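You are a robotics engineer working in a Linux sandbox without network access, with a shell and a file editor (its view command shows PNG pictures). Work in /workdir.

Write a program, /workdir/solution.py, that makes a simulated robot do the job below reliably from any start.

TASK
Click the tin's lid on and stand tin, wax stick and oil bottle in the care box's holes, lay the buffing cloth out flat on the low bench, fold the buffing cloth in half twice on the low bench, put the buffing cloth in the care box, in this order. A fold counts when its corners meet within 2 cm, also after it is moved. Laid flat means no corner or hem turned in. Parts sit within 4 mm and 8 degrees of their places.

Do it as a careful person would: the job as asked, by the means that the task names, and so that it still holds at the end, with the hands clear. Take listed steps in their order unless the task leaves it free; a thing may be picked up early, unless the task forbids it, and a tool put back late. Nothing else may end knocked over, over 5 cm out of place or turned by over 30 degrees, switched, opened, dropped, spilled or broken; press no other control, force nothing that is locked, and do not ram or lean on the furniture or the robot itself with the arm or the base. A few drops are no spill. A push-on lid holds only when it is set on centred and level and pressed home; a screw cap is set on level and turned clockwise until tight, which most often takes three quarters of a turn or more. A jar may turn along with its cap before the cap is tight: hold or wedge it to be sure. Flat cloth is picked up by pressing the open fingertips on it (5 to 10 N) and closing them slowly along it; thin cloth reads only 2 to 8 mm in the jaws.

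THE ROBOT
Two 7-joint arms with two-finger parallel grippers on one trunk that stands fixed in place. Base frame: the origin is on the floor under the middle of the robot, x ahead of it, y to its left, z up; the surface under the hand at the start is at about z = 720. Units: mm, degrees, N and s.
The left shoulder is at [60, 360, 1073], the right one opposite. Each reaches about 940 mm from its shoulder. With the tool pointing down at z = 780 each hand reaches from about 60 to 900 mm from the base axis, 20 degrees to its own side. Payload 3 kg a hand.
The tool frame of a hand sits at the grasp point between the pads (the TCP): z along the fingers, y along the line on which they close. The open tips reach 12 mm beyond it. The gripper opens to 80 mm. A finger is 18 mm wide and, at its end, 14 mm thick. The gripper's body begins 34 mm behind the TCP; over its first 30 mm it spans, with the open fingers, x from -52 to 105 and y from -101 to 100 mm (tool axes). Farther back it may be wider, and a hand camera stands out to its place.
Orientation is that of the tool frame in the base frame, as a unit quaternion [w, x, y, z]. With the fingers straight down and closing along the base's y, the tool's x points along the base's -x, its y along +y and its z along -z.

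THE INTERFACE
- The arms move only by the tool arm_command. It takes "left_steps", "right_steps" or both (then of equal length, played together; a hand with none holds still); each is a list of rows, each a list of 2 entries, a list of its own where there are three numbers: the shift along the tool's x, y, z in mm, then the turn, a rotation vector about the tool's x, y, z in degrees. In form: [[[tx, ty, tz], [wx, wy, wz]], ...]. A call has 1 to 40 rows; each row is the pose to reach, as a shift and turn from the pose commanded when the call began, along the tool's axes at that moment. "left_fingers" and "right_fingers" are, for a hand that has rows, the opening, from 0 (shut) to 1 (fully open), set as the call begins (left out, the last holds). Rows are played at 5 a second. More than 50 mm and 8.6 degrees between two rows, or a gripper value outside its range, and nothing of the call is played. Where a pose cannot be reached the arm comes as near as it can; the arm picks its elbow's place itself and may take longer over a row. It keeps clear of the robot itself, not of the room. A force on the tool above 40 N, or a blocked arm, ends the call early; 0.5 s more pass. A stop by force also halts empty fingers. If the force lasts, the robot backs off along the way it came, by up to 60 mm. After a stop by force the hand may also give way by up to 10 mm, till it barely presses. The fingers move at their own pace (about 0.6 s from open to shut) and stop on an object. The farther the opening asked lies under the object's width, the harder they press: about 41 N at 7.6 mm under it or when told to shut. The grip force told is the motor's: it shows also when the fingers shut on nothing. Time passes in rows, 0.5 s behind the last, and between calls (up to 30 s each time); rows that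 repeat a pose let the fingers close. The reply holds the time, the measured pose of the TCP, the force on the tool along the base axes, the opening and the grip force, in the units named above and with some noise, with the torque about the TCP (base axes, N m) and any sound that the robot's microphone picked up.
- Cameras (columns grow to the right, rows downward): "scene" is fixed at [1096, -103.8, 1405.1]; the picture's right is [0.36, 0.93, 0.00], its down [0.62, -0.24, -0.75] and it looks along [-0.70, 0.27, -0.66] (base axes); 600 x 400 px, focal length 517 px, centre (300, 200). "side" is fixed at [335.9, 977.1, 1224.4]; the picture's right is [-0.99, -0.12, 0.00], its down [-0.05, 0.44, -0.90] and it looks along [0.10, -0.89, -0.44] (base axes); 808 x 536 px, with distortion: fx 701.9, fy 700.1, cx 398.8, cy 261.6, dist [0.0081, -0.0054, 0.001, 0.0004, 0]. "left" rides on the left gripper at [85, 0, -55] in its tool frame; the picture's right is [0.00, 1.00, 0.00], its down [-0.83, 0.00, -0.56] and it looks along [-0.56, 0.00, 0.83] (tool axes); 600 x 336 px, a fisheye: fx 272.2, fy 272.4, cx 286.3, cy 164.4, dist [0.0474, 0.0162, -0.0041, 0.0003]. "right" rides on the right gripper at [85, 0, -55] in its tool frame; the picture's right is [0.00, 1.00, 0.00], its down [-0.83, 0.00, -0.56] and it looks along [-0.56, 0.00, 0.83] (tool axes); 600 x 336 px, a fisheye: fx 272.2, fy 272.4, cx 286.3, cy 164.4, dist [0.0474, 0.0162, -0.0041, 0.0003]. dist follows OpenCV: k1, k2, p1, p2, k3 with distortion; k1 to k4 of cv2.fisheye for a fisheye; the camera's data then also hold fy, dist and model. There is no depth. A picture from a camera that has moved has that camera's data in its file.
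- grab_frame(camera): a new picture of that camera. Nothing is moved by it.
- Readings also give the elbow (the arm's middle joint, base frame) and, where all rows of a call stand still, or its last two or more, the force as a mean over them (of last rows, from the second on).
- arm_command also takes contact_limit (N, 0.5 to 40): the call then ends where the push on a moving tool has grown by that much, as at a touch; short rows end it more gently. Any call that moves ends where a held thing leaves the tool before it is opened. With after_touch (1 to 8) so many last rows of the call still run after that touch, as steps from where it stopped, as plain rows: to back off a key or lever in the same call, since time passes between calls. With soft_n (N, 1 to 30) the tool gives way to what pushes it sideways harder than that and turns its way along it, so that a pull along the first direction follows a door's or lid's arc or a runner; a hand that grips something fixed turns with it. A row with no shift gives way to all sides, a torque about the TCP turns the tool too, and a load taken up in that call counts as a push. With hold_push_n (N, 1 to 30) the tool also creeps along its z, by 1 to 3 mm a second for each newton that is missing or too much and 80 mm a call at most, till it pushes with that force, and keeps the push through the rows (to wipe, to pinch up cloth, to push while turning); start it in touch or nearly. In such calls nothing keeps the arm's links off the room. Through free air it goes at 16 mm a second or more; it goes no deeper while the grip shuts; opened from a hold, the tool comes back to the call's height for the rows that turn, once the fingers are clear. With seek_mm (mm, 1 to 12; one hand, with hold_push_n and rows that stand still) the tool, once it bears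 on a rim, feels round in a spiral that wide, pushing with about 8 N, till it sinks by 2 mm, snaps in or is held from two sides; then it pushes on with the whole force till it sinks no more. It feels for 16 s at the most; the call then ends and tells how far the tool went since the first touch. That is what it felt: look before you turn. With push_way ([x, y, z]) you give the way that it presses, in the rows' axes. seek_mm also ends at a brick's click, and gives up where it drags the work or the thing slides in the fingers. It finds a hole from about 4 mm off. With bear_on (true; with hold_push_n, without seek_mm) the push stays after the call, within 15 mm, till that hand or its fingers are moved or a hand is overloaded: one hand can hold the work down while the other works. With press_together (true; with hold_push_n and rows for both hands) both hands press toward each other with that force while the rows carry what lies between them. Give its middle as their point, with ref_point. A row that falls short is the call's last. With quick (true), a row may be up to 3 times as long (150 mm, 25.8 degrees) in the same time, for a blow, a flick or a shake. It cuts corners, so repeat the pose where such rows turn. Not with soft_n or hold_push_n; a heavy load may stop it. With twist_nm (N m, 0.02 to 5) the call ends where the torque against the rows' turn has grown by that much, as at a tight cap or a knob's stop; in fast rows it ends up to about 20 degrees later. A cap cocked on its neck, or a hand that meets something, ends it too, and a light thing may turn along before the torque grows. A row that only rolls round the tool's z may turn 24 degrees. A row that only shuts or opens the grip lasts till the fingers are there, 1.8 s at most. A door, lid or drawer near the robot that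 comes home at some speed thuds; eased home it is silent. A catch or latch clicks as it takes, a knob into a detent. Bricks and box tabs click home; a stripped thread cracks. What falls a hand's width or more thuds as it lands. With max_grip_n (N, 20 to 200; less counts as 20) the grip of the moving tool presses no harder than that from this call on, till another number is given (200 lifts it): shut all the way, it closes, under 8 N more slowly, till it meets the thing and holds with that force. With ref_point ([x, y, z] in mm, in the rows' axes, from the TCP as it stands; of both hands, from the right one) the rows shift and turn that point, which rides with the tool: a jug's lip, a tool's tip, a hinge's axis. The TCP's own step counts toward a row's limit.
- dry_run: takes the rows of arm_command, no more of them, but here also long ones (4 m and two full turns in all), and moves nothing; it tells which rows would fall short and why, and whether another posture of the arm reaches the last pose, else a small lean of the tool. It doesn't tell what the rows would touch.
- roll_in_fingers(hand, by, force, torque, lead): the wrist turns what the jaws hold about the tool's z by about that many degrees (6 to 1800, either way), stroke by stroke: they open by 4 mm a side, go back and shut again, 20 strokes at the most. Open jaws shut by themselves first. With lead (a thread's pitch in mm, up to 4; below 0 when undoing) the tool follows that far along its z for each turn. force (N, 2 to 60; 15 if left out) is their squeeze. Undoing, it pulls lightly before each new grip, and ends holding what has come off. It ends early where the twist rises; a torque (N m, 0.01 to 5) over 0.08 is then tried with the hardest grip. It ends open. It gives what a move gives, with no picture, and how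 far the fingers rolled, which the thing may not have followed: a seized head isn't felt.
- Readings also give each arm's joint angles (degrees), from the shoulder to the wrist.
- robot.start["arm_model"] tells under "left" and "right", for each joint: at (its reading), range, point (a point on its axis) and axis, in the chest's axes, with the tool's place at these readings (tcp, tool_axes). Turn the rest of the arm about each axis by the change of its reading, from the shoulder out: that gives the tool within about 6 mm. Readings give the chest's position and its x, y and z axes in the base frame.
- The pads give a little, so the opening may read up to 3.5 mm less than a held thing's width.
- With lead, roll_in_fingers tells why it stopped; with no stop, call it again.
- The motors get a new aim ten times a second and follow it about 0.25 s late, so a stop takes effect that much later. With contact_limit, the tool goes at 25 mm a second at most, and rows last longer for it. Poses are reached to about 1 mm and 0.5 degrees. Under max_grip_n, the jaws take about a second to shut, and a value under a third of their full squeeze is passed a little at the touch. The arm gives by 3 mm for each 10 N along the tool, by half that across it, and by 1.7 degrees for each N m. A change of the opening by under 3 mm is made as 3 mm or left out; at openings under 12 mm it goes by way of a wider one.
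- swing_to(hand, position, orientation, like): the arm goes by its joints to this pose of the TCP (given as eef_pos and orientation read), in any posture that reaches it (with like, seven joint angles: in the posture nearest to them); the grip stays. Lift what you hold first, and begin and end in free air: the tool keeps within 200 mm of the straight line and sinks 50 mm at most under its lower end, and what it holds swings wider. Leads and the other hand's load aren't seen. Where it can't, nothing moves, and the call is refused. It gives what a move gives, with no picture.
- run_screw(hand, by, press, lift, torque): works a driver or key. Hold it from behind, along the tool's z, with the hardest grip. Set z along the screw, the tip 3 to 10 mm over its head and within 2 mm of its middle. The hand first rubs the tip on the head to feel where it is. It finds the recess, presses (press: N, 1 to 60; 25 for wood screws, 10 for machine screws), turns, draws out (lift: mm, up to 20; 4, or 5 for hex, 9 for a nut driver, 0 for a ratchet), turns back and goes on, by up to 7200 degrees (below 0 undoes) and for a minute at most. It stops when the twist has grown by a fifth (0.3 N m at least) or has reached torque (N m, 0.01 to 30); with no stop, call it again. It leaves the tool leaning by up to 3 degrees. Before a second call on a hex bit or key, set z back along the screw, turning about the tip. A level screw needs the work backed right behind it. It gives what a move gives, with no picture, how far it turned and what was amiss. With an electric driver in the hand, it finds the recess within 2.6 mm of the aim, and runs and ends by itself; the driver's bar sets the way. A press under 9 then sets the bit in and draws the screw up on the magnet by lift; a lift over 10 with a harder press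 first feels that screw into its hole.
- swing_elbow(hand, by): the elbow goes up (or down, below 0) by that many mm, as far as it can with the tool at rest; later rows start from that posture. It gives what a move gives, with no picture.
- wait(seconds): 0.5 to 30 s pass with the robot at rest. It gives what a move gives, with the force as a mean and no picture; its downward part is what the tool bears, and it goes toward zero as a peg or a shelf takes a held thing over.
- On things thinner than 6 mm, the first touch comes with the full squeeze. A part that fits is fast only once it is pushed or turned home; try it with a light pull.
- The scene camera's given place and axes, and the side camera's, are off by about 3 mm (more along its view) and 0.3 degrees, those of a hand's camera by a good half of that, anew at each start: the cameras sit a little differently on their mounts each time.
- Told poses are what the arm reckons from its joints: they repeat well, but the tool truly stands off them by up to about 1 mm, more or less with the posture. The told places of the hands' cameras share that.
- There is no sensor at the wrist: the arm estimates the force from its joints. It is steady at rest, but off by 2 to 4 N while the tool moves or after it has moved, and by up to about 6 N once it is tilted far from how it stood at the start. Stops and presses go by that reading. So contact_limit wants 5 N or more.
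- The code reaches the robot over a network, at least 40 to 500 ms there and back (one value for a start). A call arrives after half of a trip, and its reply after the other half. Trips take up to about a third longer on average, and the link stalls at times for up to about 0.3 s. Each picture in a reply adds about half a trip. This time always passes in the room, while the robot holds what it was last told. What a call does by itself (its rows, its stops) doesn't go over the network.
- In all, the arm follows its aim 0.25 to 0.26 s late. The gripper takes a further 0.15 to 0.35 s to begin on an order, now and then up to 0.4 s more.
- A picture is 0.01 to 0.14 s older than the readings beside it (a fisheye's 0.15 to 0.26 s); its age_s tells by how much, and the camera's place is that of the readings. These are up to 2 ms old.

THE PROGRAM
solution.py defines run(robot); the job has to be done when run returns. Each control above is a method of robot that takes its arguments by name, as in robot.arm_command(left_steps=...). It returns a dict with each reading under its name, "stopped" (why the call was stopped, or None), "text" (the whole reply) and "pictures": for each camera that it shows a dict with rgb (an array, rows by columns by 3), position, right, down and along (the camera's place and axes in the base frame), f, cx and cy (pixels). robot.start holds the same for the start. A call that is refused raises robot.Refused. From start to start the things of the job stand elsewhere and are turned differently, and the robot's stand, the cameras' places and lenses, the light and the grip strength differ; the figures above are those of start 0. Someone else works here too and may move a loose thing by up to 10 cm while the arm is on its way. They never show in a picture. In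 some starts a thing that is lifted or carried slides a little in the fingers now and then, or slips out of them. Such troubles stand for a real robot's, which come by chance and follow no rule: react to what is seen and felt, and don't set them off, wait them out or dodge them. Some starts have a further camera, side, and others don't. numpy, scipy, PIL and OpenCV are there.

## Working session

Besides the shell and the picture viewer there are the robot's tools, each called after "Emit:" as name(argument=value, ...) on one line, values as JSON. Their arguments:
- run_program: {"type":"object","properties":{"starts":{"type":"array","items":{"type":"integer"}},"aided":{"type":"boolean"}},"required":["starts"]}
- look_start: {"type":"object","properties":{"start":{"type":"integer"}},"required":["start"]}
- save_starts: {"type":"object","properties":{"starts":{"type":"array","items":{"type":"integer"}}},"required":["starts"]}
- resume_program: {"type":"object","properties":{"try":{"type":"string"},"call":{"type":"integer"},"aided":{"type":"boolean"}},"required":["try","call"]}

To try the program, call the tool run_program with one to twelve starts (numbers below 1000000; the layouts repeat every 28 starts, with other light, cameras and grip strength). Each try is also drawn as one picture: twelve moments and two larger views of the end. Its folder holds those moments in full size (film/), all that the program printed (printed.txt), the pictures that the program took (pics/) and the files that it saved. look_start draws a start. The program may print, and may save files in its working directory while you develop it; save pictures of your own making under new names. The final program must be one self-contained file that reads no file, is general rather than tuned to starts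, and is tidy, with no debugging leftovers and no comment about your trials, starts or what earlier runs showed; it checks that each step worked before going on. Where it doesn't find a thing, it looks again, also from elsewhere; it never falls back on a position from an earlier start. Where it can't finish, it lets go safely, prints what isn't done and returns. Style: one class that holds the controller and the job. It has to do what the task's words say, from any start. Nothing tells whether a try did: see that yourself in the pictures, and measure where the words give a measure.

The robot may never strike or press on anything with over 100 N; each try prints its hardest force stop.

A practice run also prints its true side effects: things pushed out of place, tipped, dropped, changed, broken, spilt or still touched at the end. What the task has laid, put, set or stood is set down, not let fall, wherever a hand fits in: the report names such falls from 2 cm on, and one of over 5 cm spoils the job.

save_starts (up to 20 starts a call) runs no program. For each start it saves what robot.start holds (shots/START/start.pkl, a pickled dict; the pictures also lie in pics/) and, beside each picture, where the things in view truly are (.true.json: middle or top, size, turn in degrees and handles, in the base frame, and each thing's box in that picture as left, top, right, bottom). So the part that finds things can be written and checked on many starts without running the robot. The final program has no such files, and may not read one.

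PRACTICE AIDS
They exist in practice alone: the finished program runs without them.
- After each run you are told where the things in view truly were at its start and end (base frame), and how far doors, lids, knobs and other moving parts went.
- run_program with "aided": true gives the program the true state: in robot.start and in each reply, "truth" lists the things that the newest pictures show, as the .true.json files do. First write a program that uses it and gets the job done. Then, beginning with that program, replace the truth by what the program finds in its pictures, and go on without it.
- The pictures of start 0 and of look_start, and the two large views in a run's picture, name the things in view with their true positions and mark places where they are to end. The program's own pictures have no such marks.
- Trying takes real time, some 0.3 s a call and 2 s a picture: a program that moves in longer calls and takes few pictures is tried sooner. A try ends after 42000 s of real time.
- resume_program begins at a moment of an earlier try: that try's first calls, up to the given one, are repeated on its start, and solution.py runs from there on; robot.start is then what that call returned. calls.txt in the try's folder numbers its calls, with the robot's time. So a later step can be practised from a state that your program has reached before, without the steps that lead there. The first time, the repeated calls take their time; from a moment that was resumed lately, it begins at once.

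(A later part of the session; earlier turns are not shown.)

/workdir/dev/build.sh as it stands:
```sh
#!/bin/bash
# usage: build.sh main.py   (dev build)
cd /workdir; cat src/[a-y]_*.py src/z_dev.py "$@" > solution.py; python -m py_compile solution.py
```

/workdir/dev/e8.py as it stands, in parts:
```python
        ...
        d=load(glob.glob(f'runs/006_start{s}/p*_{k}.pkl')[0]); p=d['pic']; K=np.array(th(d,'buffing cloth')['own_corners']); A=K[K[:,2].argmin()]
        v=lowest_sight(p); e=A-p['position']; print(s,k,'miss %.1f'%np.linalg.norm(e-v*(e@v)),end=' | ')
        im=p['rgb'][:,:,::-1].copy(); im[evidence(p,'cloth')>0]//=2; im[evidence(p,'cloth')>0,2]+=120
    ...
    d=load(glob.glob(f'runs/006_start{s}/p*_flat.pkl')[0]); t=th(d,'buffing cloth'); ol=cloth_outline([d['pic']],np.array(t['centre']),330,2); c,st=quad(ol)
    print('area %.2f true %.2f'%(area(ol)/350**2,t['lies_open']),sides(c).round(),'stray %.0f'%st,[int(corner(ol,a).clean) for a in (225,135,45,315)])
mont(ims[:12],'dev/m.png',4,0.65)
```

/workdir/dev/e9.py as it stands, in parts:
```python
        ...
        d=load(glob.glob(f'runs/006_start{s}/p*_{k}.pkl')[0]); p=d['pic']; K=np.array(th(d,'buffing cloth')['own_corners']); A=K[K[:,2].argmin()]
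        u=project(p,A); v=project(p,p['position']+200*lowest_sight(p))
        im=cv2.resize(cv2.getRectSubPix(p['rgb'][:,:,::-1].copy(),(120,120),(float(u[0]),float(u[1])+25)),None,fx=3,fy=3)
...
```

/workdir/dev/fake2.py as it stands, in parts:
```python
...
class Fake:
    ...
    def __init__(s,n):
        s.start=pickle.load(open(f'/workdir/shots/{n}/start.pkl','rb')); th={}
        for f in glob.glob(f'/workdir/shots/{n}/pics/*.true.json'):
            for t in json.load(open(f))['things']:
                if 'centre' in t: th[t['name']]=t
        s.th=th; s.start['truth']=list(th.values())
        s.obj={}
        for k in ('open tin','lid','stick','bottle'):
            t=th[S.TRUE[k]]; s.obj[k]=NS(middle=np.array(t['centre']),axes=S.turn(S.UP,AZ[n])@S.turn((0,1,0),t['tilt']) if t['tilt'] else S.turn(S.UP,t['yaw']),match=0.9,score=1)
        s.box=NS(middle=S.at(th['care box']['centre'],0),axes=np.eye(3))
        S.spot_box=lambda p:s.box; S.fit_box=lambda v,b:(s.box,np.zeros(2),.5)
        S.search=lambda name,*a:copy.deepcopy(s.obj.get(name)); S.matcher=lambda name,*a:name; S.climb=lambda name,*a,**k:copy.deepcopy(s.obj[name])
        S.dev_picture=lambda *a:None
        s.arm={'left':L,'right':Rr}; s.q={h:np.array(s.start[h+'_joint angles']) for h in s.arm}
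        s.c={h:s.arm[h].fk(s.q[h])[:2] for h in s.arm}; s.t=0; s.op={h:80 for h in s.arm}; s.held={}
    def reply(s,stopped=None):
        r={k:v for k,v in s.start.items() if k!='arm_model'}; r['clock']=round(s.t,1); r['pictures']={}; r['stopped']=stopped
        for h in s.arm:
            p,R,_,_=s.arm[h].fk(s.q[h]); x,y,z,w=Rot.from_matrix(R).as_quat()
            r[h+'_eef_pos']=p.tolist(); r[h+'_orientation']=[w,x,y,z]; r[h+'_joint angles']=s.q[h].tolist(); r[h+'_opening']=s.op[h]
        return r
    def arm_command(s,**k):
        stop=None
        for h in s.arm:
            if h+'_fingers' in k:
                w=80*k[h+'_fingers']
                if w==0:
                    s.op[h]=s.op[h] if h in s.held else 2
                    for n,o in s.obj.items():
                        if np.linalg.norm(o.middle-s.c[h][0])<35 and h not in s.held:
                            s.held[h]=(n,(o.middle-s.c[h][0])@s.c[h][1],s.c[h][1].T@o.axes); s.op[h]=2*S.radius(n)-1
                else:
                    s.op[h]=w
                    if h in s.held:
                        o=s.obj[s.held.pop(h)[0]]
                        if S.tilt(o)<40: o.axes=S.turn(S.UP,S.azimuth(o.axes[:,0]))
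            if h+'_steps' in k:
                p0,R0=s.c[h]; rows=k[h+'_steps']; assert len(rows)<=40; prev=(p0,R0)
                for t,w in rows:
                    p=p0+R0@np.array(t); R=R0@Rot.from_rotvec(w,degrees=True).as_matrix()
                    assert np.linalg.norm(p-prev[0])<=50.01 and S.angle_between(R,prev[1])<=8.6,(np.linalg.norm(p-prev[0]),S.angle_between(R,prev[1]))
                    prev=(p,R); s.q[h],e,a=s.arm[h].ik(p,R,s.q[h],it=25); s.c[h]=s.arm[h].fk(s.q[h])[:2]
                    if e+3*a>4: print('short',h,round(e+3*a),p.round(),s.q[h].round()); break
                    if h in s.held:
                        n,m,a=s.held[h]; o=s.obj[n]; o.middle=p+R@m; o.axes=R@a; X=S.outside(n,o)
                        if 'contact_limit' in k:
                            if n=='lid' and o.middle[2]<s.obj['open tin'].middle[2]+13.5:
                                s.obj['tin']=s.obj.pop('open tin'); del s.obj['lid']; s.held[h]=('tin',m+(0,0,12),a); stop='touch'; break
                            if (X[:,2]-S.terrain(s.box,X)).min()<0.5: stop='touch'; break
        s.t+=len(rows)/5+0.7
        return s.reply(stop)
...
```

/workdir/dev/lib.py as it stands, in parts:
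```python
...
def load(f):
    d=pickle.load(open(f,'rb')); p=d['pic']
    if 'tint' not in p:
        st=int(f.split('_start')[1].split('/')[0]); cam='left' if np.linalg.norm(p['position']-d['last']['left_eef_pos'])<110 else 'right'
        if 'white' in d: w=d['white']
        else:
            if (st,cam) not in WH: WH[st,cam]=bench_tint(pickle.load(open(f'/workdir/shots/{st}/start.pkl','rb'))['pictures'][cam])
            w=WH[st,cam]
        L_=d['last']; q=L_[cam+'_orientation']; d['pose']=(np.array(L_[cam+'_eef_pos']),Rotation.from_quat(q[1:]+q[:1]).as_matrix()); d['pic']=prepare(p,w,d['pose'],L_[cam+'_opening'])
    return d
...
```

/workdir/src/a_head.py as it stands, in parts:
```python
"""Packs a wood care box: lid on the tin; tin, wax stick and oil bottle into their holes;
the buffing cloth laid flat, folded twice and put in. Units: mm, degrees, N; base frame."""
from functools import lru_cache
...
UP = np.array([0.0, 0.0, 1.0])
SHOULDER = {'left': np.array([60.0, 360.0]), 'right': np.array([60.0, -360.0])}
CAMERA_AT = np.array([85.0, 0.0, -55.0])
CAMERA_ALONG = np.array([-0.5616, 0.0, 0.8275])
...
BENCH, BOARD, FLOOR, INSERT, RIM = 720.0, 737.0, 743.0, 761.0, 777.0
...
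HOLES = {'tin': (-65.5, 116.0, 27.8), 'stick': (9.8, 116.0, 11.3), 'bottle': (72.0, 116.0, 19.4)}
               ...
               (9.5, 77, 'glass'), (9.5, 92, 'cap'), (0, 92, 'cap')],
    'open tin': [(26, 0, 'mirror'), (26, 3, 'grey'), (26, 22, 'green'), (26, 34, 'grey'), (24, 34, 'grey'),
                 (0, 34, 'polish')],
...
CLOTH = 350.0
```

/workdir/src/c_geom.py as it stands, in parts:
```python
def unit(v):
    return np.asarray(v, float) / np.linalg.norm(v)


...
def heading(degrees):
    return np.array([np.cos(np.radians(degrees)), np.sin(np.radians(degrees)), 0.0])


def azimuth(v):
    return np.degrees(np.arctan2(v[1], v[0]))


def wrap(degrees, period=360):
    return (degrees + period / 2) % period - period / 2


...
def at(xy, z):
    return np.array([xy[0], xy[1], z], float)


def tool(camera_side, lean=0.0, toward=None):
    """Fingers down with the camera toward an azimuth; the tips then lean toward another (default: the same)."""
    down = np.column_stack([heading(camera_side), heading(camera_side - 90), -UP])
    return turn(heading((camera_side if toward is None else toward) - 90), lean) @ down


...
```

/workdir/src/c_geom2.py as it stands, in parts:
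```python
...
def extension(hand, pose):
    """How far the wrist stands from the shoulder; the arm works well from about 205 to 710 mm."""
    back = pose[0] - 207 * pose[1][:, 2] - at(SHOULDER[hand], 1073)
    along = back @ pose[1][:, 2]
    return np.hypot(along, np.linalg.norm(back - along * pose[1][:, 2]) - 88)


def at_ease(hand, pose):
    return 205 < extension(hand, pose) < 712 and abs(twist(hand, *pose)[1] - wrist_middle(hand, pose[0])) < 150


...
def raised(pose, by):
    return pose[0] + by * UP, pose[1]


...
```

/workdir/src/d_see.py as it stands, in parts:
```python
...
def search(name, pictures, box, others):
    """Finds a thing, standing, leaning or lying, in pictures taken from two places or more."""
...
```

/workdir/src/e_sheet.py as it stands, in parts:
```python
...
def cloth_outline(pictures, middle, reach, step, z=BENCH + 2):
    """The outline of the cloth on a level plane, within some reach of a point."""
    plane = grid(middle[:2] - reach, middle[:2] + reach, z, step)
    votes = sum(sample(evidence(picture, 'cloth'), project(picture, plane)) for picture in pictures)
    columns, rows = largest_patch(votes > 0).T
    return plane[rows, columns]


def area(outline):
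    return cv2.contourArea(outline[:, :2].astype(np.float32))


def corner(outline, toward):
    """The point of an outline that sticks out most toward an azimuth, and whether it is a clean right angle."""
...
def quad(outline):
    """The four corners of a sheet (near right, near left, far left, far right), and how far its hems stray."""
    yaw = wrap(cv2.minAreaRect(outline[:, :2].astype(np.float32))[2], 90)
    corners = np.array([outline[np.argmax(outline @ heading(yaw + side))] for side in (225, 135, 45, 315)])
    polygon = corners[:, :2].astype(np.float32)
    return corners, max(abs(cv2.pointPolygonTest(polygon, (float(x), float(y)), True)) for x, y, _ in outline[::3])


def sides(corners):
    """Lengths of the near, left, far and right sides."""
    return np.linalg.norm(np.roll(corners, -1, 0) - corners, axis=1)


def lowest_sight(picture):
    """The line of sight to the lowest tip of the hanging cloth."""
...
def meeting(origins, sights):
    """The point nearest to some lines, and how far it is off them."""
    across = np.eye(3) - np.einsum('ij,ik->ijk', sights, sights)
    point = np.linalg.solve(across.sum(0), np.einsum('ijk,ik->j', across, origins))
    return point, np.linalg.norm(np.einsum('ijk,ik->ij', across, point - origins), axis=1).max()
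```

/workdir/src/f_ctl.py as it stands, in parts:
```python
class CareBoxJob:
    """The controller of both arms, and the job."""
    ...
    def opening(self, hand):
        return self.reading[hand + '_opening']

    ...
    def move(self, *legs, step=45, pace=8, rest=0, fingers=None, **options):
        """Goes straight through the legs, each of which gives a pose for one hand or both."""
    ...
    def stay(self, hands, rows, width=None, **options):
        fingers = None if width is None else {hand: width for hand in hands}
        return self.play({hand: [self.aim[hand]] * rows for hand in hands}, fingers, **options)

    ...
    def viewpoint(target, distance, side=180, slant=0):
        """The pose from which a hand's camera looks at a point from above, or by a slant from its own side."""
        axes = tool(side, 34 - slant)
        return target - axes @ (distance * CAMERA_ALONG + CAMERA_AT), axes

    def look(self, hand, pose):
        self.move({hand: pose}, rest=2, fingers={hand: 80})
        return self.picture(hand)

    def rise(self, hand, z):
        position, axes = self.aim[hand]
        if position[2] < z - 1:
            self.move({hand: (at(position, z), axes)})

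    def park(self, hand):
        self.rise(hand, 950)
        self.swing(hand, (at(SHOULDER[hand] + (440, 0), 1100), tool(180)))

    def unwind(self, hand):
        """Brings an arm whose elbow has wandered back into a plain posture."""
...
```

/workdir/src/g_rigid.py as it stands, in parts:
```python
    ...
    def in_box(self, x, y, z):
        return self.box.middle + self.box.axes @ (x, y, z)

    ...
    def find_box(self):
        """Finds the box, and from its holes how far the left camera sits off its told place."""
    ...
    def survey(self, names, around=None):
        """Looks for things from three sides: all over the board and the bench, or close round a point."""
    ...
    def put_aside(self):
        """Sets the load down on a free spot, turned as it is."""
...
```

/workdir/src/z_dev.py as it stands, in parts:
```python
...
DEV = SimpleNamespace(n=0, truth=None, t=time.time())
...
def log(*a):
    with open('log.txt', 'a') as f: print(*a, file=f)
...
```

View /workdir/dev/m.png

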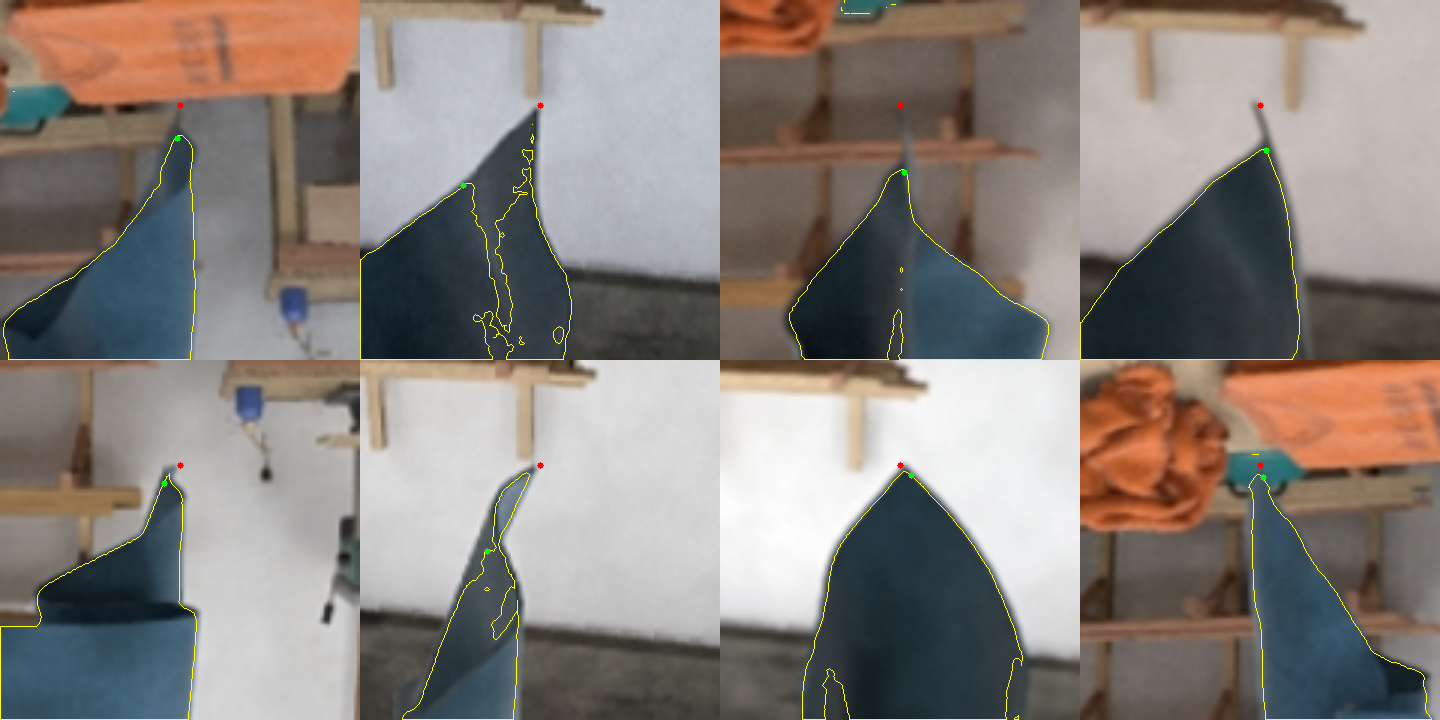

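```bash
cd /workdir && cat > src/h_cloth.py <<'E'

    # ---------------------------------------------------------------- handling the cloth

    def see_cloth(self):
        """The outline of the cloth on the bench, from high above."""
        self.rise('left', 850)
        self.unwind('left')
        pictures = []
        for spots in (((10, 480), (170, 480)), ((30, 150), (250, 250), (250, 700))):
            pictures += [self.look('left', self.viewpoint(self.in_box(x, y, BENCH), 470)) for x, y in spots]
            try:
                return cloth_outline(pictures, self.in_box(130, 400, BENCH), 600, 2)
            except RuntimeError:
                continue
        raise RuntimeError('the cloth was not found')

    def holds_cloth(self, hand):
        return 0.7 < self.opening(hand) < 25

    def pinch(self, poses, width):
        """Presses the open fingertips on the cloth and shuts them; gives the hands that then hold nothing."""
        self.move({hand: (at(p, 775), axes) for hand, (p, axes) in poses.items()},
                  {hand: (at(p, 741), axes) for hand, (p, axes) in poses.items()}, step=30,
                  fingers=dict.fromkeys(poses, width))
        self.stay(poses, 4, hold_push_n=7)
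        self.stay(poses, 2, 0, hold_push_n=7)
        return [hand for hand in poses if not self.holds_cloth(hand)]

    @staticmethod
    def reaching(hand, point, side):
        """A hand at a point with its camera to one side, the tips leaning away from it no more than the reach asks."""
        for lean in range(0, 80, 3):
            skew = max(lean - 24, 0) * 0.55
            pose = point, tool(side - 0.5 * skew, lean, side + 180 - skew)
            if extension(hand, pose) < 703:
                break
        return pose

    def at_corner(self, hand, point, along, inward, deeper=0):
        """The pose that pinches a corner, closing across the hem that runs along the given way."""
        grip = at(point + (DEV.a + deeper) * along + (DEV.b + deeper) * inward, BENCH + 13)
        return self.reaching(hand, grip, azimuth(-along))

    def take_corners(self, corners):
        """Pinches corners, given for each hand as a point, the way along a hem and the way across it."""
        corners = dict(corners)
        for deeper in (0, 5, 10):
            hovers = {hand: raised(self.at_corner(hand, *where), 95) for hand, where in corners.items()}
            self.move({hand: raised(self.aim[hand], max(790 - self.aim[hand][0][2], 0)) for hand in corners}, hovers,
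                      rest=2, fingers=dict.fromkeys(corners, 60))
            for hand, (point, along, inward) in corners.items():
                outline = cloth_outline([self.picture(hand)], point, 75, 1)
                tip = corner(outline, azimuth(-along - inward)).point
                if np.linalg.norm(tip - point) > 45:
                    raise RuntimeError('a corner of the cloth is no longer in its place')
                corners[hand] = tip, along, inward
            missed = self.pinch({hand: self.at_corner(hand, *where, deeper) for hand, where in corners.items()}, DEV.w)
            for hand in corners:  #D
                self.picture(hand)  #D
            corners = {hand: corners[hand] for hand in missed}
            if not corners:
                return
            self.stay(corners, 2, 40)
        raise RuntimeError('a corner of the cloth cannot be pinched')

    def take_near_corners(self, right, left):
        along = unit(left - right)
        inward = np.cross(along, UP)
        self.take_corners({'right': (right, along, inward), 'left': (left, -along, inward)})

    def spread(self, x, z, span, y=310):
        """Both hands at one x and height, the left one so far from the right."""
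        right = at((x, self.box.middle[1] + y), z)
        return {'right': self.reaching('right', right, 270), 'left': (right + (0, span, 0), tool(90))}

    def farthest(self, y, reach):
        """The x at which a line along x is so far from the right shoulder."""
        return SHOULDER['right'][0] + np.sqrt(reach ** 2 - (self.box.middle[1] + y - SHOULDER['right'][1]) ** 2)

    def let_go(self, hands, shift=(0, 0, 0), width=40):
        self.stay(hands, 2, width)
        self.move({hand: (self.aim[hand][0] + shift + 70 * UP, self.aim[hand][1]) for hand in hands}, step=20)

    def withdraw_right(self):
        self.move({'right': raised(self.aim['right'], max(900 - self.aim['right'][0][2], 0))},
                  {'right': (at((430, self.box.middle[1] + 40), 1000), tool(270))})

    # ---------------------------------------------------------------- laying the cloth flat

    def hang_heap(self, outline):
        """The left hand takes the heap by an end and holds it up."""
        x, y, _ = ((outline - self.box.middle) @ self.box.axes).T
        reach = np.linalg.norm(outline[:, :2] - SHOULDER['left'], axis=1)
        free = (x > -175) & (y > 320) & (y < 690) & (reach > 330) & (reach < 770)
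        end = outline[np.argmax(np.linalg.norm(outline - outline.mean(0), axis=1) + 1000 * free)]
        inward = unit(outline[np.linalg.norm(outline - end, axis=1) < 50].mean(0) - end)
        pose = end + 20 * inward, tool(120 + wrap(azimuth(inward) - 120, 180))
        self.move({'left': (at(pose[0], 830), pose[1])})
        if self.pinch({'left': pose}, 50):
            raise RuntimeError('the heap was missed')
        top = at((480, min(self.box.middle[1] + 470, 360)), 1400)
        self.move({'left': raised(self.aim['left'], 150)},
                  {'left': (top, tool(90)), 'right': self.facing(at(top, 1080), 80, 370)}, rest=2, fingers={'right': 80})

    @staticmethod
    def facing(point, way, distance):
        """The pose from which the right camera looks level at a point."""
        axes = tool(way + 180, 56, way)
        return point - axes @ (distance * CAMERA_ALONG + CAMERA_AT), axes

    def catch_lowest_corner(self):
        """The right hand takes the lowest tip of the hanging cloth, which is a corner; tells how low it hung."""
        top, picture = self.aim['left'][0], self.picture('right')
        sight = lowest_sight(picture)
        tip = picture['position'] + sight * np.linalg.norm((top - picture['position'])[:2]) / np.linalg.norm(sight[:2])
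        lift = np.clip(985 - tip[2], -120, 60)
        self.move({'left': raised(self.aim['left'], lift), 'right': self.facing(tip + lift * UP, 95, 270)}, rest=2)
        tip = tip + lift * UP
        for _ in range(3):
            pictures = [self.look('right', self.facing(tip, way, 270)) for way in (95, 45, 70)]
            origins, sights = np.array([p['position'] for p in pictures]), np.array([lowest_sight(p) for p in pictures])
            tip, miss = meeting(origins, sights)
            tip[2] = (origins + sights * np.einsum('ij,ij->i', tip - origins, sights)[:, None])[:, 2].min()
            log('    tip', tip.round(), 'miss %.1f' % miss)  #D
            if np.linalg.norm((tip - top)[:2]) > 160 or tip[2] < 900:
                break
            grip, axes = tip + 13 * UP + 3 * heading(80), tool(260, 90, 80)
            self.move({'right': (grip - 110 * heading(80), axes)}, {'right': (grip, axes)}, step=30)
            self.stay(['right'], 3, 0)
            if self.holds_cloth('right'):
                return np.linalg.norm(self.aim['left'][0] - grip)
            self.move({'right': (grip - 130 * heading(80), axes)}, fingers={'right': 80})
        raise RuntimeError('the lowest corner of the cloth was not caught')

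    def take_next_corner(self, length):
        """Drags the cloth down between both hands, so that a second corner points outward, and takes that."""
        span = length - 15
        slant = np.degrees(np.arccos(min(375 / span, 1)))
        along, outward = heading(90 - slant), heading(-slant)
        start = at((min(690, self.farthest(310, 905)), self.box.middle[1] + 310), 1040)

        def line(point):
            return {'right': self.reaching('right', point, 270), 'left': (point + span * along, tool(90 - slant))}
        self.move(line(start), step=40, rest=1)
        self.move(line(start + (-40, 0, -50)), line(start + (-170, 0, -170)), line(start + (-300, 0, -275)), step=30)
        self.let_go(['left'], width=80)
        held = at(self.aim['right'][0], BENCH + 2)
        picture = self.look('left', self.viewpoint(held + 200 * along + 200 * outward, 420))
        outline = cloth_outline([picture], held + 200 * along + 200 * outward, 300, 2)
        apex = corner(outline, azimuth(outward)).point
        hem = unit(held - apex)
        log('    apex', apex.round(), 'from held %.0f' % np.linalg.norm(held - apex), 'length %.0f' % length)  #D
        if not 250 < np.linalg.norm(held - apex) < 390:
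            raise RuntimeError('no neighbouring corner came out')
        self.take_corners({'left': (apex, hem, np.cross(hem, UP))})

    def lay_outward(self, span=None):
        """Lets the hanging cloth down away from the robot, so that its free corners come to lie near and clean."""
        end = min(self.farthest(310, 850), 760)
        start = max(end - 250, self.box.middle[0] - 150)
        self.move({hand: raised(self.aim[hand], 110) for hand in SHOULDER}, self.spread(start, 1095, span or 285),
                  step=35, rest=1)
        if span is None:
            self.move({'left': (self.aim['left'][0] + (0, 55, 0), tool(90))}, step=5, contact_limit=5)
            span = self.aim['left'][0][1] - self.aim['right'][0][1] - 8
            log('    span %.0f' % span)  #D
        self.move(self.spread(start + 55, 1055, span), self.spread(end, 1055 - (end - start - 55), span),
                  self.spread(end, 760, span), step=25)
        self.let_go(list(SHOULDER), width=60)

    def lay_inward(self, span):
        """Lets the hanging cloth down toward the robot, so that it lies flat."""
        end = max(self.box.middle[0] - 160, 345)
        start = min(end + 385, self.farthest(310, 925))
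        self.move({hand: raised(self.aim[hand], 110) for hand in SHOULDER}, self.spread(start - 150, 1095, span),
                  self.spread(start, 1090, span), step=35, rest=1)
        self.move(self.spread(start - 55, 1050, span), self.spread((start + end) / 2 - 25, 895, span),
                  self.spread(end, 739, span), step=25)
        hands = list(SHOULDER)
        if DEV.release:
            self.stay(hands, 3, hold_push_n=4)
        if DEV.release == 2:
            self.move({hand: (self.aim[hand][0] - (DEV.w / 2, 0, 0), self.aim[hand][1]) for hand in hands}, step=6,
                      fingers=dict.fromkeys(hands, DEV.w), rest=1)
        self.let_go(hands, width=DEV.w)

    def flatten(self):
        """Lays the cloth flat, and gives its corners."""
        for _ in range(DEV.rounds):
            outline = self.see_cloth()
            corners, stray = quad(outline)
            log('  sheet area %.2f' % (area(outline) / CLOTH ** 2), sides(corners).round(), 'stray %.0f' % stray)  #D
            if abs(sides(corners) - CLOTH).max() < 14 and stray < 10:
                return corners
            right, left = corner(outline, 225), corner(outline, 135)
            span = np.linalg.norm(left.point - right.point)
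            try:
                if area(outline) > 0.42 * CLOTH ** 2 and 270 < span < 375:
                    self.take_near_corners(right.point, left.point)
                    if right.clean and left.clean:
                        self.lay_inward(CLOTH - 2 * DEV.a - 6)
                    else:
                        self.lay_outward()
                else:
                    self.hang_heap(outline)
                    self.take_next_corner(self.catch_lowest_corner())
                    self.lay_outward()
                self.withdraw_right()
            except RuntimeError as error:
                log('ERROR', error)  #D
                self.drop_cloth()
        return corners if area(outline) > 0.85 * CLOTH ** 2 else None

    def drop_cloth(self):
        """Lowers what the hands hold of the cloth on to the bench and lets go."""
        holding = [hand for hand in SHOULDER if self.holds_cloth(hand)]
        if 'right' in holding:
            self.move({hand: pose for hand, pose in self.spread(450, 770, 250, 350).items() if hand in holding}, step=30)
        else:
            self.stay(['right'], 1, 80)
            self.withdraw_right()
            if holding:
                self.move({'left': (self.in_box(60, 520, 770), tool(90))}, step=30)
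        self.let_go(list(SHOULDER), width=80)
        self.withdraw_right()

    # ---------------------------------------------------------------- folding the cloth and putting it in

    def fold_outward(self, corners):
        """Both hands fold the near hem on to the far one."""
        near, far = dict(right=corners[0], left=corners[1]), dict(right=corners[3], left=corners[2])
        self.take_near_corners(near['right'], near['left'])
        along = unit(far['left'] - far['right'])
        outward = np.cross(along, UP)
        inset = {'right': along, 'left': -along}

        def hands(back, z):
            return {hand: self.reaching(hand, at(far[hand] + (DEV.a + 2) * inset[hand] - back * outward, z),
                                        azimuth(-inset[hand])) for hand in far}

        def sight_corners():
            for hand in far:
                outline = cloth_outline([self.picture(hand)], far[hand], 90, 1.5)
                far[hand] = corner(outline, azimuth(outward - inset[hand])).point
            log('    far corners', far['right'].round(), far['left'].round())  #D
        excess = far['right'][0] - DEV.short - self.farthest(far['right'][1] + DEV.a - self.box.middle[1], 845)
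        if excess > 0:
            self.move(hands(CLOTH - DEV.b + excess - 12, 790), step=20)
            far = {hand: point - excess * outward for hand, point in far.items()}
        self.move(hands(CLOTH - 75, 800), hands(CLOTH / 2, 875), hands(100, 830), step=25, rest=2)
        sight_corners()
        self.move(hands(DEV.short, 752), hands(DEV.short, 742), step=15)
        for hand in far:  #D
            self.picture(hand)  #D
        if DEV.wipe:
            self.move(hands(DEV.short - 35, 742), step=8, fingers=dict.fromkeys(far, DEV.w))
        self.let_go(list(far), width=DEV.w)
        self.withdraw_right()

    def fold_sideways(self, corners):
        """The left hand folds the left end of the halved cloth on to its right end."""
        start, end = corners[1:3].mean(0), corners[[0, 3]].mean(0)
        way = unit(end - start)
        length = np.linalg.norm(end - start)
        side = azimuth(way) + DEV.side2
        lean = DEV.lean2
        pose = start + DEV.in2 * way, tool(side, lean, azimuth(way))
        self.move({'left': (at(pose[0], 830), pose[1])})
        if self.pinch({'left': pose}, DEV.w2):
            raise RuntimeError('the end of the cloth was missed')
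        self.picture('left')  #D

        def hand(back, z, share):
            return {'left': (at(end - back * way, z), tool(side, lean * share, azimuth(way)))}
        self.move(hand(length - 75, 800, 0.6), hand(length / 2, 880, 0), hand(90, 835, -0.6), step=25)
        self.picture('left')  #D
        self.move(hand(DEV.short2, 765, -1), hand(DEV.short2, 746, -1), step=15)
        self.picture('left')  #D
        self.let_go(['left'], width=DEV.w2)

    def put_in_box(self, corners):
        """Takes the folded cloth by its back, and lets it down flat into the box."""
        back = corners[1:3].mean(0)
        way = unit(corners[[0, 3]].mean(0) - back)
        pose = back + DEV.in3 * way, tool(azimuth(way) + 180 + DEV.side3)
        self.move({'left': (at(pose[0], 830), pose[1])})
        if self.pinch({'left': pose}, DEV.w3):
            raise RuntimeError('the folded cloth was missed')
        self.picture('left')  #D
        axes = tool(azimuth(self.box.axes[:, 0]) + 180 + DEV.side3)
        self.move({'left': (at(pose[0] + 70 * way, 830), pose[1])}, {'left': (at(pose[0] + 130 * way, 930), pose[1])},
                  {'left': (at(pose[0] + 130 * way, 1030), pose[1])}, {'left': (self.in_box(90, -40, 1030), axes)},
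                  {'left': (self.in_box(90, -40, 930), axes)}, step=25, rest=2)
        self.picture('left')  #D
        self.move({'left': (self.in_box(55, -40, 890), axes)}, {'left': (self.in_box(-70, -40, 766), axes)}, step=15)
        self.let_go(['left'], width=DEV.w3)
E
cat > src/i_job.py <<'E'

    # ---------------------------------------------------------------- the job

    def recover(self):
        """After a step has failed: sets down what is still held, and frees the hands."""
        if self.load and self.opening(self.load.hand) > 8:
            self.put_aside()
        self.load = None
        for hand in SHOULDER:
            self.move({hand: raised(self.aim[hand], max(900 - self.aim[hand][0][2], 0))}, fingers={hand: 80})
        if self.aim['right'][0][1] > -300:
            self.park('right')

    def persist(self, step, *arguments, tries=4):
        for _ in range(tries - 1):
            try:
                return step(*arguments)
            except RuntimeError as error:
                log('ERROR', error)  #D
                self.recover()
        return step(*arguments)
E
cat > dev/c1.py <<'E'


def closeups(job, corners, z=820):
    for k in corners:
        pose = job.viewpoint(at(k, BENCH), 200)
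        if at_ease('left', pose): job.look('left', pose)

def run(robot):
    import os, re
    log(os.getcwd(), os.environ.get('PWD'))
    m = re.search(r'start(\d+)', os.getcwd()); v = int(m.group(1)) if m else int(round(robot.start['left_eef_pos'][0] * 10))
    DEV.a, DEV.b, DEV.w = ((14, 14, 28), (16, 20, 28))[v % 2]
    DEV.release = v % 3; DEV.rounds = 5; DEV.short = 20; DEV.wipe = (v // 2) % 2
    DEV.side2, DEV.lean2, DEV.in2, DEV.w2, DEV.short2 = ((270, 0, 20, 34, 20), (180, 30, 14, 34, 8))[(v // 3) % 2]
    DEV.in3, DEV.w3, DEV.side3 = ((28, 44, 90), (20, 44, 0))[(v // 4) % 2]
    log('variant', {k: x for k, x in vars(DEV).items() if k not in ('truth', 't', 'n')})
    job = CareBoxJob(robot)
    try:
        job.park('right')
        job.find_box()
        job.survey(['lid', 'open tin', 'stick', 'bottle'])
        job.persist(job.close_tin)
        for name in HOLES: job.persist(job.stow, name)
    except Exception as e:
        log('FATAL', traceback.format_exc()[-600:])
        job.load = None; job.recover()
    DEV.cloth = 1
    try:
        corners = job.flatten()
        if corners is None: return
        job.look('left', job.viewpoint(corners.mean(0) + (30, 0, 0), 330))
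        job.fold_outward(corners)
        corners, stray = quad(job.see_cloth()); log('  folded', sides(corners).round(), stray)
        job.look('left', job.viewpoint(corners.mean(0) + (30, 0, 0), 250))
        job.fold_sideways(corners)
        corners, stray = quad(job.see_cloth()); log('  folded twice', sides(corners).round(), stray)
        job.look('left', job.viewpoint(corners.mean(0) + (20, 0, 0), 220))
        job.put_in_box(corners)
        job.look('left', job.viewpoint(job.in_box(20, -40, FLOOR), 250))
    except Exception as e:
        log('FATAL', traceback.format_exc()[-600:])
E
dev/build.sh dev/c1.py && echo ok
```

```text
ok
```

```bash
cd /workdir && cat > dev/fake3.py <<'E'
import sys,os; sys.path[:0]=['/workdir','/workdir/dev']
import numpy as np, cv2, inspect
import fake2; from fake2 import S, NS
def poly(P):
    P=np.array([S.at(p,722) for p in P]); return np.vstack([np.linspace(a,b,int(np.linalg.norm(b-a)/2),endpoint=False) for a,b in zip(P,np.roll(P,-1,0))])
def install(f):
    bx,by=f.box.middle[:2]; f.cl=poly([(bx-70,by+400),(bx-90,by+520),(bx+50,by+560),(bx+90,by+380)])
    S.cloth_outline=lambda *a,**k:f.cl
    J=S.CareBoxJob
    if not hasattr(J,'o'): J.o={k:getattr(J,k) for k in ('let_go','picture')}
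    def let_go(job,hands,**k):
        who=inspect.stack()[1].function; l,r=job.aim['left'][0][:2],job.aim['right'][0][:2]; X=np.array([1.,0]); Y=np.array([0,1.])
        if who=='take_next_corner': u=S.unit(l-r); f.cl=poly([r,l,r+240*u+240*np.array([u[1],-u[0]])])
        if who=='lay_outward': x=max(r[0]-250,bx-150); f.cl=poly([(x,r[1]-10),(x,r[1]+335),(r[0],r[1]+335),(r[0],r[1]-10)])
        if who=='lay_inward': a=r-(18,15); f.cl=poly([a,a+350*Y,a+350*X+350*Y,a+350*X]); print('   flat at',(a-(bx,by)).round())
        if who=='fold_outward': a=r+(20,-15); f.cl=poly([a-175*X,a-175*X+350*Y,a+350*Y,a]); print('   fold at',(a-175*X-(bx,by)).round())
        if who=='fold_sideways': a=l-(87,15); f.cl=poly([a,a+175*Y,a+175*X+175*Y,a+175*X])
        return J.o['let_go'](job,hands,**k)
    J.let_go=let_go
    def picture(job,hand):
        p,a=job.pose(hand); return {'position':p+a@S.CAMERA_AT}
    J.picture=picture
    S.lowest_sight=lambda p:S.unit(f.c['left'][0]+(30,-20,-410)-p['position'])
if __name__=='__main__':
    os.chdir('/workdir/dev/tmp')
    for n in map(int,sys.argv[1:]):
        open('log.txt','w').close(); f=fake2.Fake(n); install(f); S.run(f); os.rename('log.txt',f'log{n}.txt')
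        print(n,f.box.middle,'t %.0f'%f.t,{k:(o.middle-f.box.middle).round().astype(int).tolist() for k,o in f.obj.items()},'dry fails',open(f'log{n}.txt').read().count('FAIL'))
        os.system(f'grep -B1 -A0 ERROR log{n}.txt | cut -c1-200|head -8; grep -A12 FATAL log{n}.txt')
E
sed -i "s/        r={k:v for k,v in s.start.items() if k!='arm_model'}; r\['clock'\]/        r={k:v for k,v in s.start.items() if k!='arm_model'}; r['heard']='snap' if 'tin' in s.obj else None; r['clock']/" dev/fake2.py
sed -i "s/S.matcher=lambda name,\*a:name/S.matcher=lambda name,*a,**k:name/; s/if n=='lid' and o.middle\[2\]<s.obj\['open tin'\].middle\[2\]+13.5/if n=='lid' and o.middle[2]<s.obj['open tin'].middle[2]+16/" dev/fake2.py
(python dev/fake3.py 0 2 3 > dev/tmp/o1 2>&1 & sleep 200; wait; cat dev/tmp/o1) 
```

```text
FATAL ^^^^^^^^^^^^^^^^^^^^^^^^^^^^^^^^^
  File "/workdir/solution.py", line 571, in look
    self.move({hand: pose}, rest=2, fingers={hand: 80})
    ~~~~~~~~~^^^^^^^^^^^^^^^^^^^^^^^^^^^^^^^^^^^^^^^^^^
  File "/workdir/solution.py", line 520, in move
    return self.play({hand: path[1:] + path[-1:] * rest for hand, path in paths.items()}, fingers, **options)
           ~~~~~~~~~^^^^^^^^^^^^^^^^^^^^^^^^^^^^^^^^^^^^^^^^^^^^^^^^^^^^^^^^^^^^^^^^^^^^^^^^^^^^^^^^^^^^^^^^^
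  File "/workdir/solution.py", line 509, in play
    raise RuntimeError(stopped or 'an arm fell short')
RuntimeError: an arm fell short

FATAL ^^^^^^^^^^^^^^^^^^^^^^^^^^^^^^^^^
  File "/workdir/solution.py", line 571, in look
    self.move({hand: pose}, rest=2, fingers={hand: 80})
    ~~~~~~~~~^^^^^^^^^^^^^^^^^^^^^^^^^^^^^^^^^^^^^^^^^^
  File "/workdir/solution.py", line 520, in move
    return self.play({hand: path[1:] + path[-1:] * rest for hand, path in paths.items()}, fingers, **options)
           ~~~~~~~~~^^^^^^^^^^^^^^^^^^^^^^^^^^^^^^^^^^^^^^^^^^^^^^^^^^^^^^^^^^^^^^^^^^^^^^^^^^^^^^^^^^^^^^^^^
  File "/workdir/solution.py", line 509, in play
    raise RuntimeError(stopped or 'an arm fell short')
RuntimeError: an arm fell short

FATAL ^^^^^^^^^^^^^^^^^^^^^^^^^^^^^^^^^
  File "/workdir/solution.py", line 571, in look
    self.move({hand: pose}, rest=2, fingers={hand: 80})
    ~~~~~~~~~^^^^^^^^^^^^^^^^^^^^^^^^^^^^^^^^^^^^^^^^^^
  File "/workdir/solution.py", line 520, in move
    return self.play({hand: path[1:] + path[-1:] * rest for hand, path in paths.items()}, fingers, **options)
           ~~~~~~~~~^^^^^^^^^^^^^^^^^^^^^^^^^^^^^^^^^^^^^^^^^^^^^^^^^^^^^^^^^^^^^^^^^^^^^^^^^^^^^^^^^^^^^^^^^
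  File "/workdir/solution.py", line 509, in play
    raise RuntimeError(stopped or 'an arm fell short')
RuntimeError: an arm fell short

short left 16 [ 708.  400. 1097.] [  1.  60. -19.  21.  13. 133.  -8.]
0 [500. -80.   0.] t 131 {'stick': [10, 116, 774], 'bottle': [72, 116, 789], 'tin': [-65, 116, 760]} dry fails 0
short left 26 [ 708.  500. 1097.] [ -4.  51. -16.  36.   3. 124. -17.]
2 [500.  20.   0.] t 145 {'stick': [10, 116, 774], 'bottle': [72, 116, 789], 'tin': [-65, 116, 760]} dry fails 0
short left 19 [ 708.  450. 1097.] [ -4.  60. -12.  19.   4. 133. -11.]
3 [500. -30.   0.] t 195 {'stick': [10, 116, 774], 'bottle': [72, 116, 789], 'tin': [-65, 116, 760]} dry fails 0
```

```bash
cd /workdir && python - <<'E'
def sub(f,a,b,n=1):
    s=open(f).read(); assert s.count(a)>=1,(f,a); open(f,'w').write(s.replace(a,b) if n==0 else s.replace(a,b,n))
sub('src/f_ctl.py','''    def rise(self''','''    def overlook(self, target, distance):
        """A picture of a point by the left camera, from as nearly above as the arm allows."""
        poses = [self.viewpoint(target, distance, 180, slant) for slant in range(0, 60, 5)]
        return self.look('left', next((pose for pose in poses if extension('left', pose) < 660), poses[-1]))

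    def rise(self''')
h='src/h_cloth.py'
sub(h,"self.look('left', self.viewpoint(self.in_box(x, y, BENCH), 470))","self.overlook(self.in_box(x, y, BENCH), 470)")
sub(h,"((10, 480), (170, 480))","((10, 480), (190, 480))")
sub(h,"self.look('left', self.viewpoint(held + 200 * along + 200 * outward, 420))","self.overlook(held + 200 * along + 200 * outward, 420)")
s=open('dev/c1.py').read()
import re
s=re.sub(r"job.look\('left', job.viewpoint\((.*)\)\)\n",r"job.overlook(\1)\n",s)
s=s.replace("    try:\n        job.park('right')","    try:\n        job.park('right')").replace("        job.persist(job.close_tin)\n        for name in HOLES: job.persist(job.stow, name)","        if not os.environ.get('NORIGID'):\n            job.persist(job.close_tin)\n            for name in HOLES: job.persist(job.stow, name)")
open('dev/c1.py','w').write(s)
E
dev/build.sh dev/c1.py; export NORIGID=1 OMP_NUM_THREADS=1; mkdir -p dev/tmp2; sed -i "s#os.chdir('/workdir/dev/tmp')#os.chdir(os.environ.get('T','/workdir/dev/tmp'))#" dev/fake3.py; (T=/workdir/dev/tmp2 python dev/fake3.py 5 9 17 > dev/tmp/o2 2>&1 &  python dev/fake3.py 0 2 8 > dev/tmp/o1 2>&1; wait; cat dev/tmp/o1 dev/tmp/o2 | grep -v "~~~\|\^^^" | cut -c1-200)
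```

```text
FATAL  File "/workdir/solution.py", line 1165, in fold_outward
    self.move(hands(DEV.short, 752), hands(DEV.short, 742), step=15)
  File "/workdir/solution.py", line 520, in move
    return self.play({hand: path[1:] + path[-1:] * rest for hand, path in paths.items()}, fingers, **options)
  File "/workdir/solution.py", line 509, in play
    raise RuntimeError(stopped or 'an arm fell short')
RuntimeError: an arm fell short

FATAL ne 1169, in fold_outward
    self.move(hands(DEV.short - 35, 742), step=8, fingers=dict.fromkeys(far, DEV.w))
  File "/workdir/solution.py", line 520, in move
    return self.play({hand: path[1:] + path[-1:] * rest for hand, path in paths.items()}, fingers, **options)
  File "/workdir/solution.py", line 509, in play
    raise RuntimeError(stopped or 'an arm fell short')
RuntimeError: an arm fell short

   flat at [-187.  295.]
   fold at [-12. 298.]
0 [500. -80.   0.] t 232 {'open tin': [-122, 252, 754], 'lid': [-12, 218, 743], 'stick': [45, 218, 768], 'bottle': [100, 218, 783]} dry fails 0
   flat at [-173.  295.]
short right 60 [630. 333. 763.] [  38.   99.   70.   33.   21.   -8. -113.]
2 [500.  20.   0.] t 153 {'open tin': [-113, 285, 747], 'lid': [-12, 218, 743], 'stick': [45, 218, 768], 'bottle': [100, 218, 783]} dry fails 0
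   flat at [-123.  295.]
short right 4 [671. 281. 742.] [  56.   96.  -33.   27.  164.   26. -148.]
8 [450. -30.   0.] t 160 {'open tin': [-90, 218, 754], 'lid': [-12, 218, 743], 'stick': [45, 218, 768], 'bottle': [100, 218, 783]} dry fails 0
  #52 r t=124.1 rt=1 n=4  at [331. 130. 809.] err [ 0. -0. -0.] 0.0 F [0. 0. 0.] op 28.0 J [100, 35, -37, 122, 37, 34, -54]  {'heard': None}
ERROR an arm fell short
FATAL  File "/workdir/solution.py", line 1165, in fold_outward
    self.move(hands(DEV.short, 752), hands(DEV.short, 742), step=15)
  File "/workdir/solution.py", line 520, in move
    return self.play({hand: path[1:] + path[-1:] * rest for hand, path in paths.items()}, fingers, **options)
  File "/workdir/solution.py", line 509, in play
    raise RuntimeError(stopped or 'an arm fell short')
RuntimeError: an arm fell short

   flat at [-137.  295.]
short left 15 [331. 446. 809.] [ -67.   -1.   54.  174.   12.    6. -116.]
short left 14 [327. 451. 828.] [ 20.  -9. -49. 174. -33.  13. -87.]
   fold at [ 73. 296.]
5 [ 450. -180.    0.] t 231 {'open tin': [-90, 218, 754], 'lid': [-12, 218, 743], 'stick': [45, 218, 768], 'bottle': [100, 218, 783]} dry fails 0
   flat at [-123.  295.]
short right 68 [630. 331. 763.] [  43.   99.   63.   24.   25.   -4. -110.]
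9 [450.  20.   0.] t 157 {'open tin': [-109, 238, 754], 'lid': [-12, 218, 743], 'stick': [45, 218, 768], 'bottle': [100, 218, 783]} dry fails 0
   flat at [-173.  295.]
   fold at [  2. 298.]
17 [ 500. -180.    0.] t 223 {'open tin': [-93, 248, 754], 'lid': [-12, 218, 743], 'stick': [45, 218, 768], 'bottle': [100, 218, 783]} dry fails 0
```

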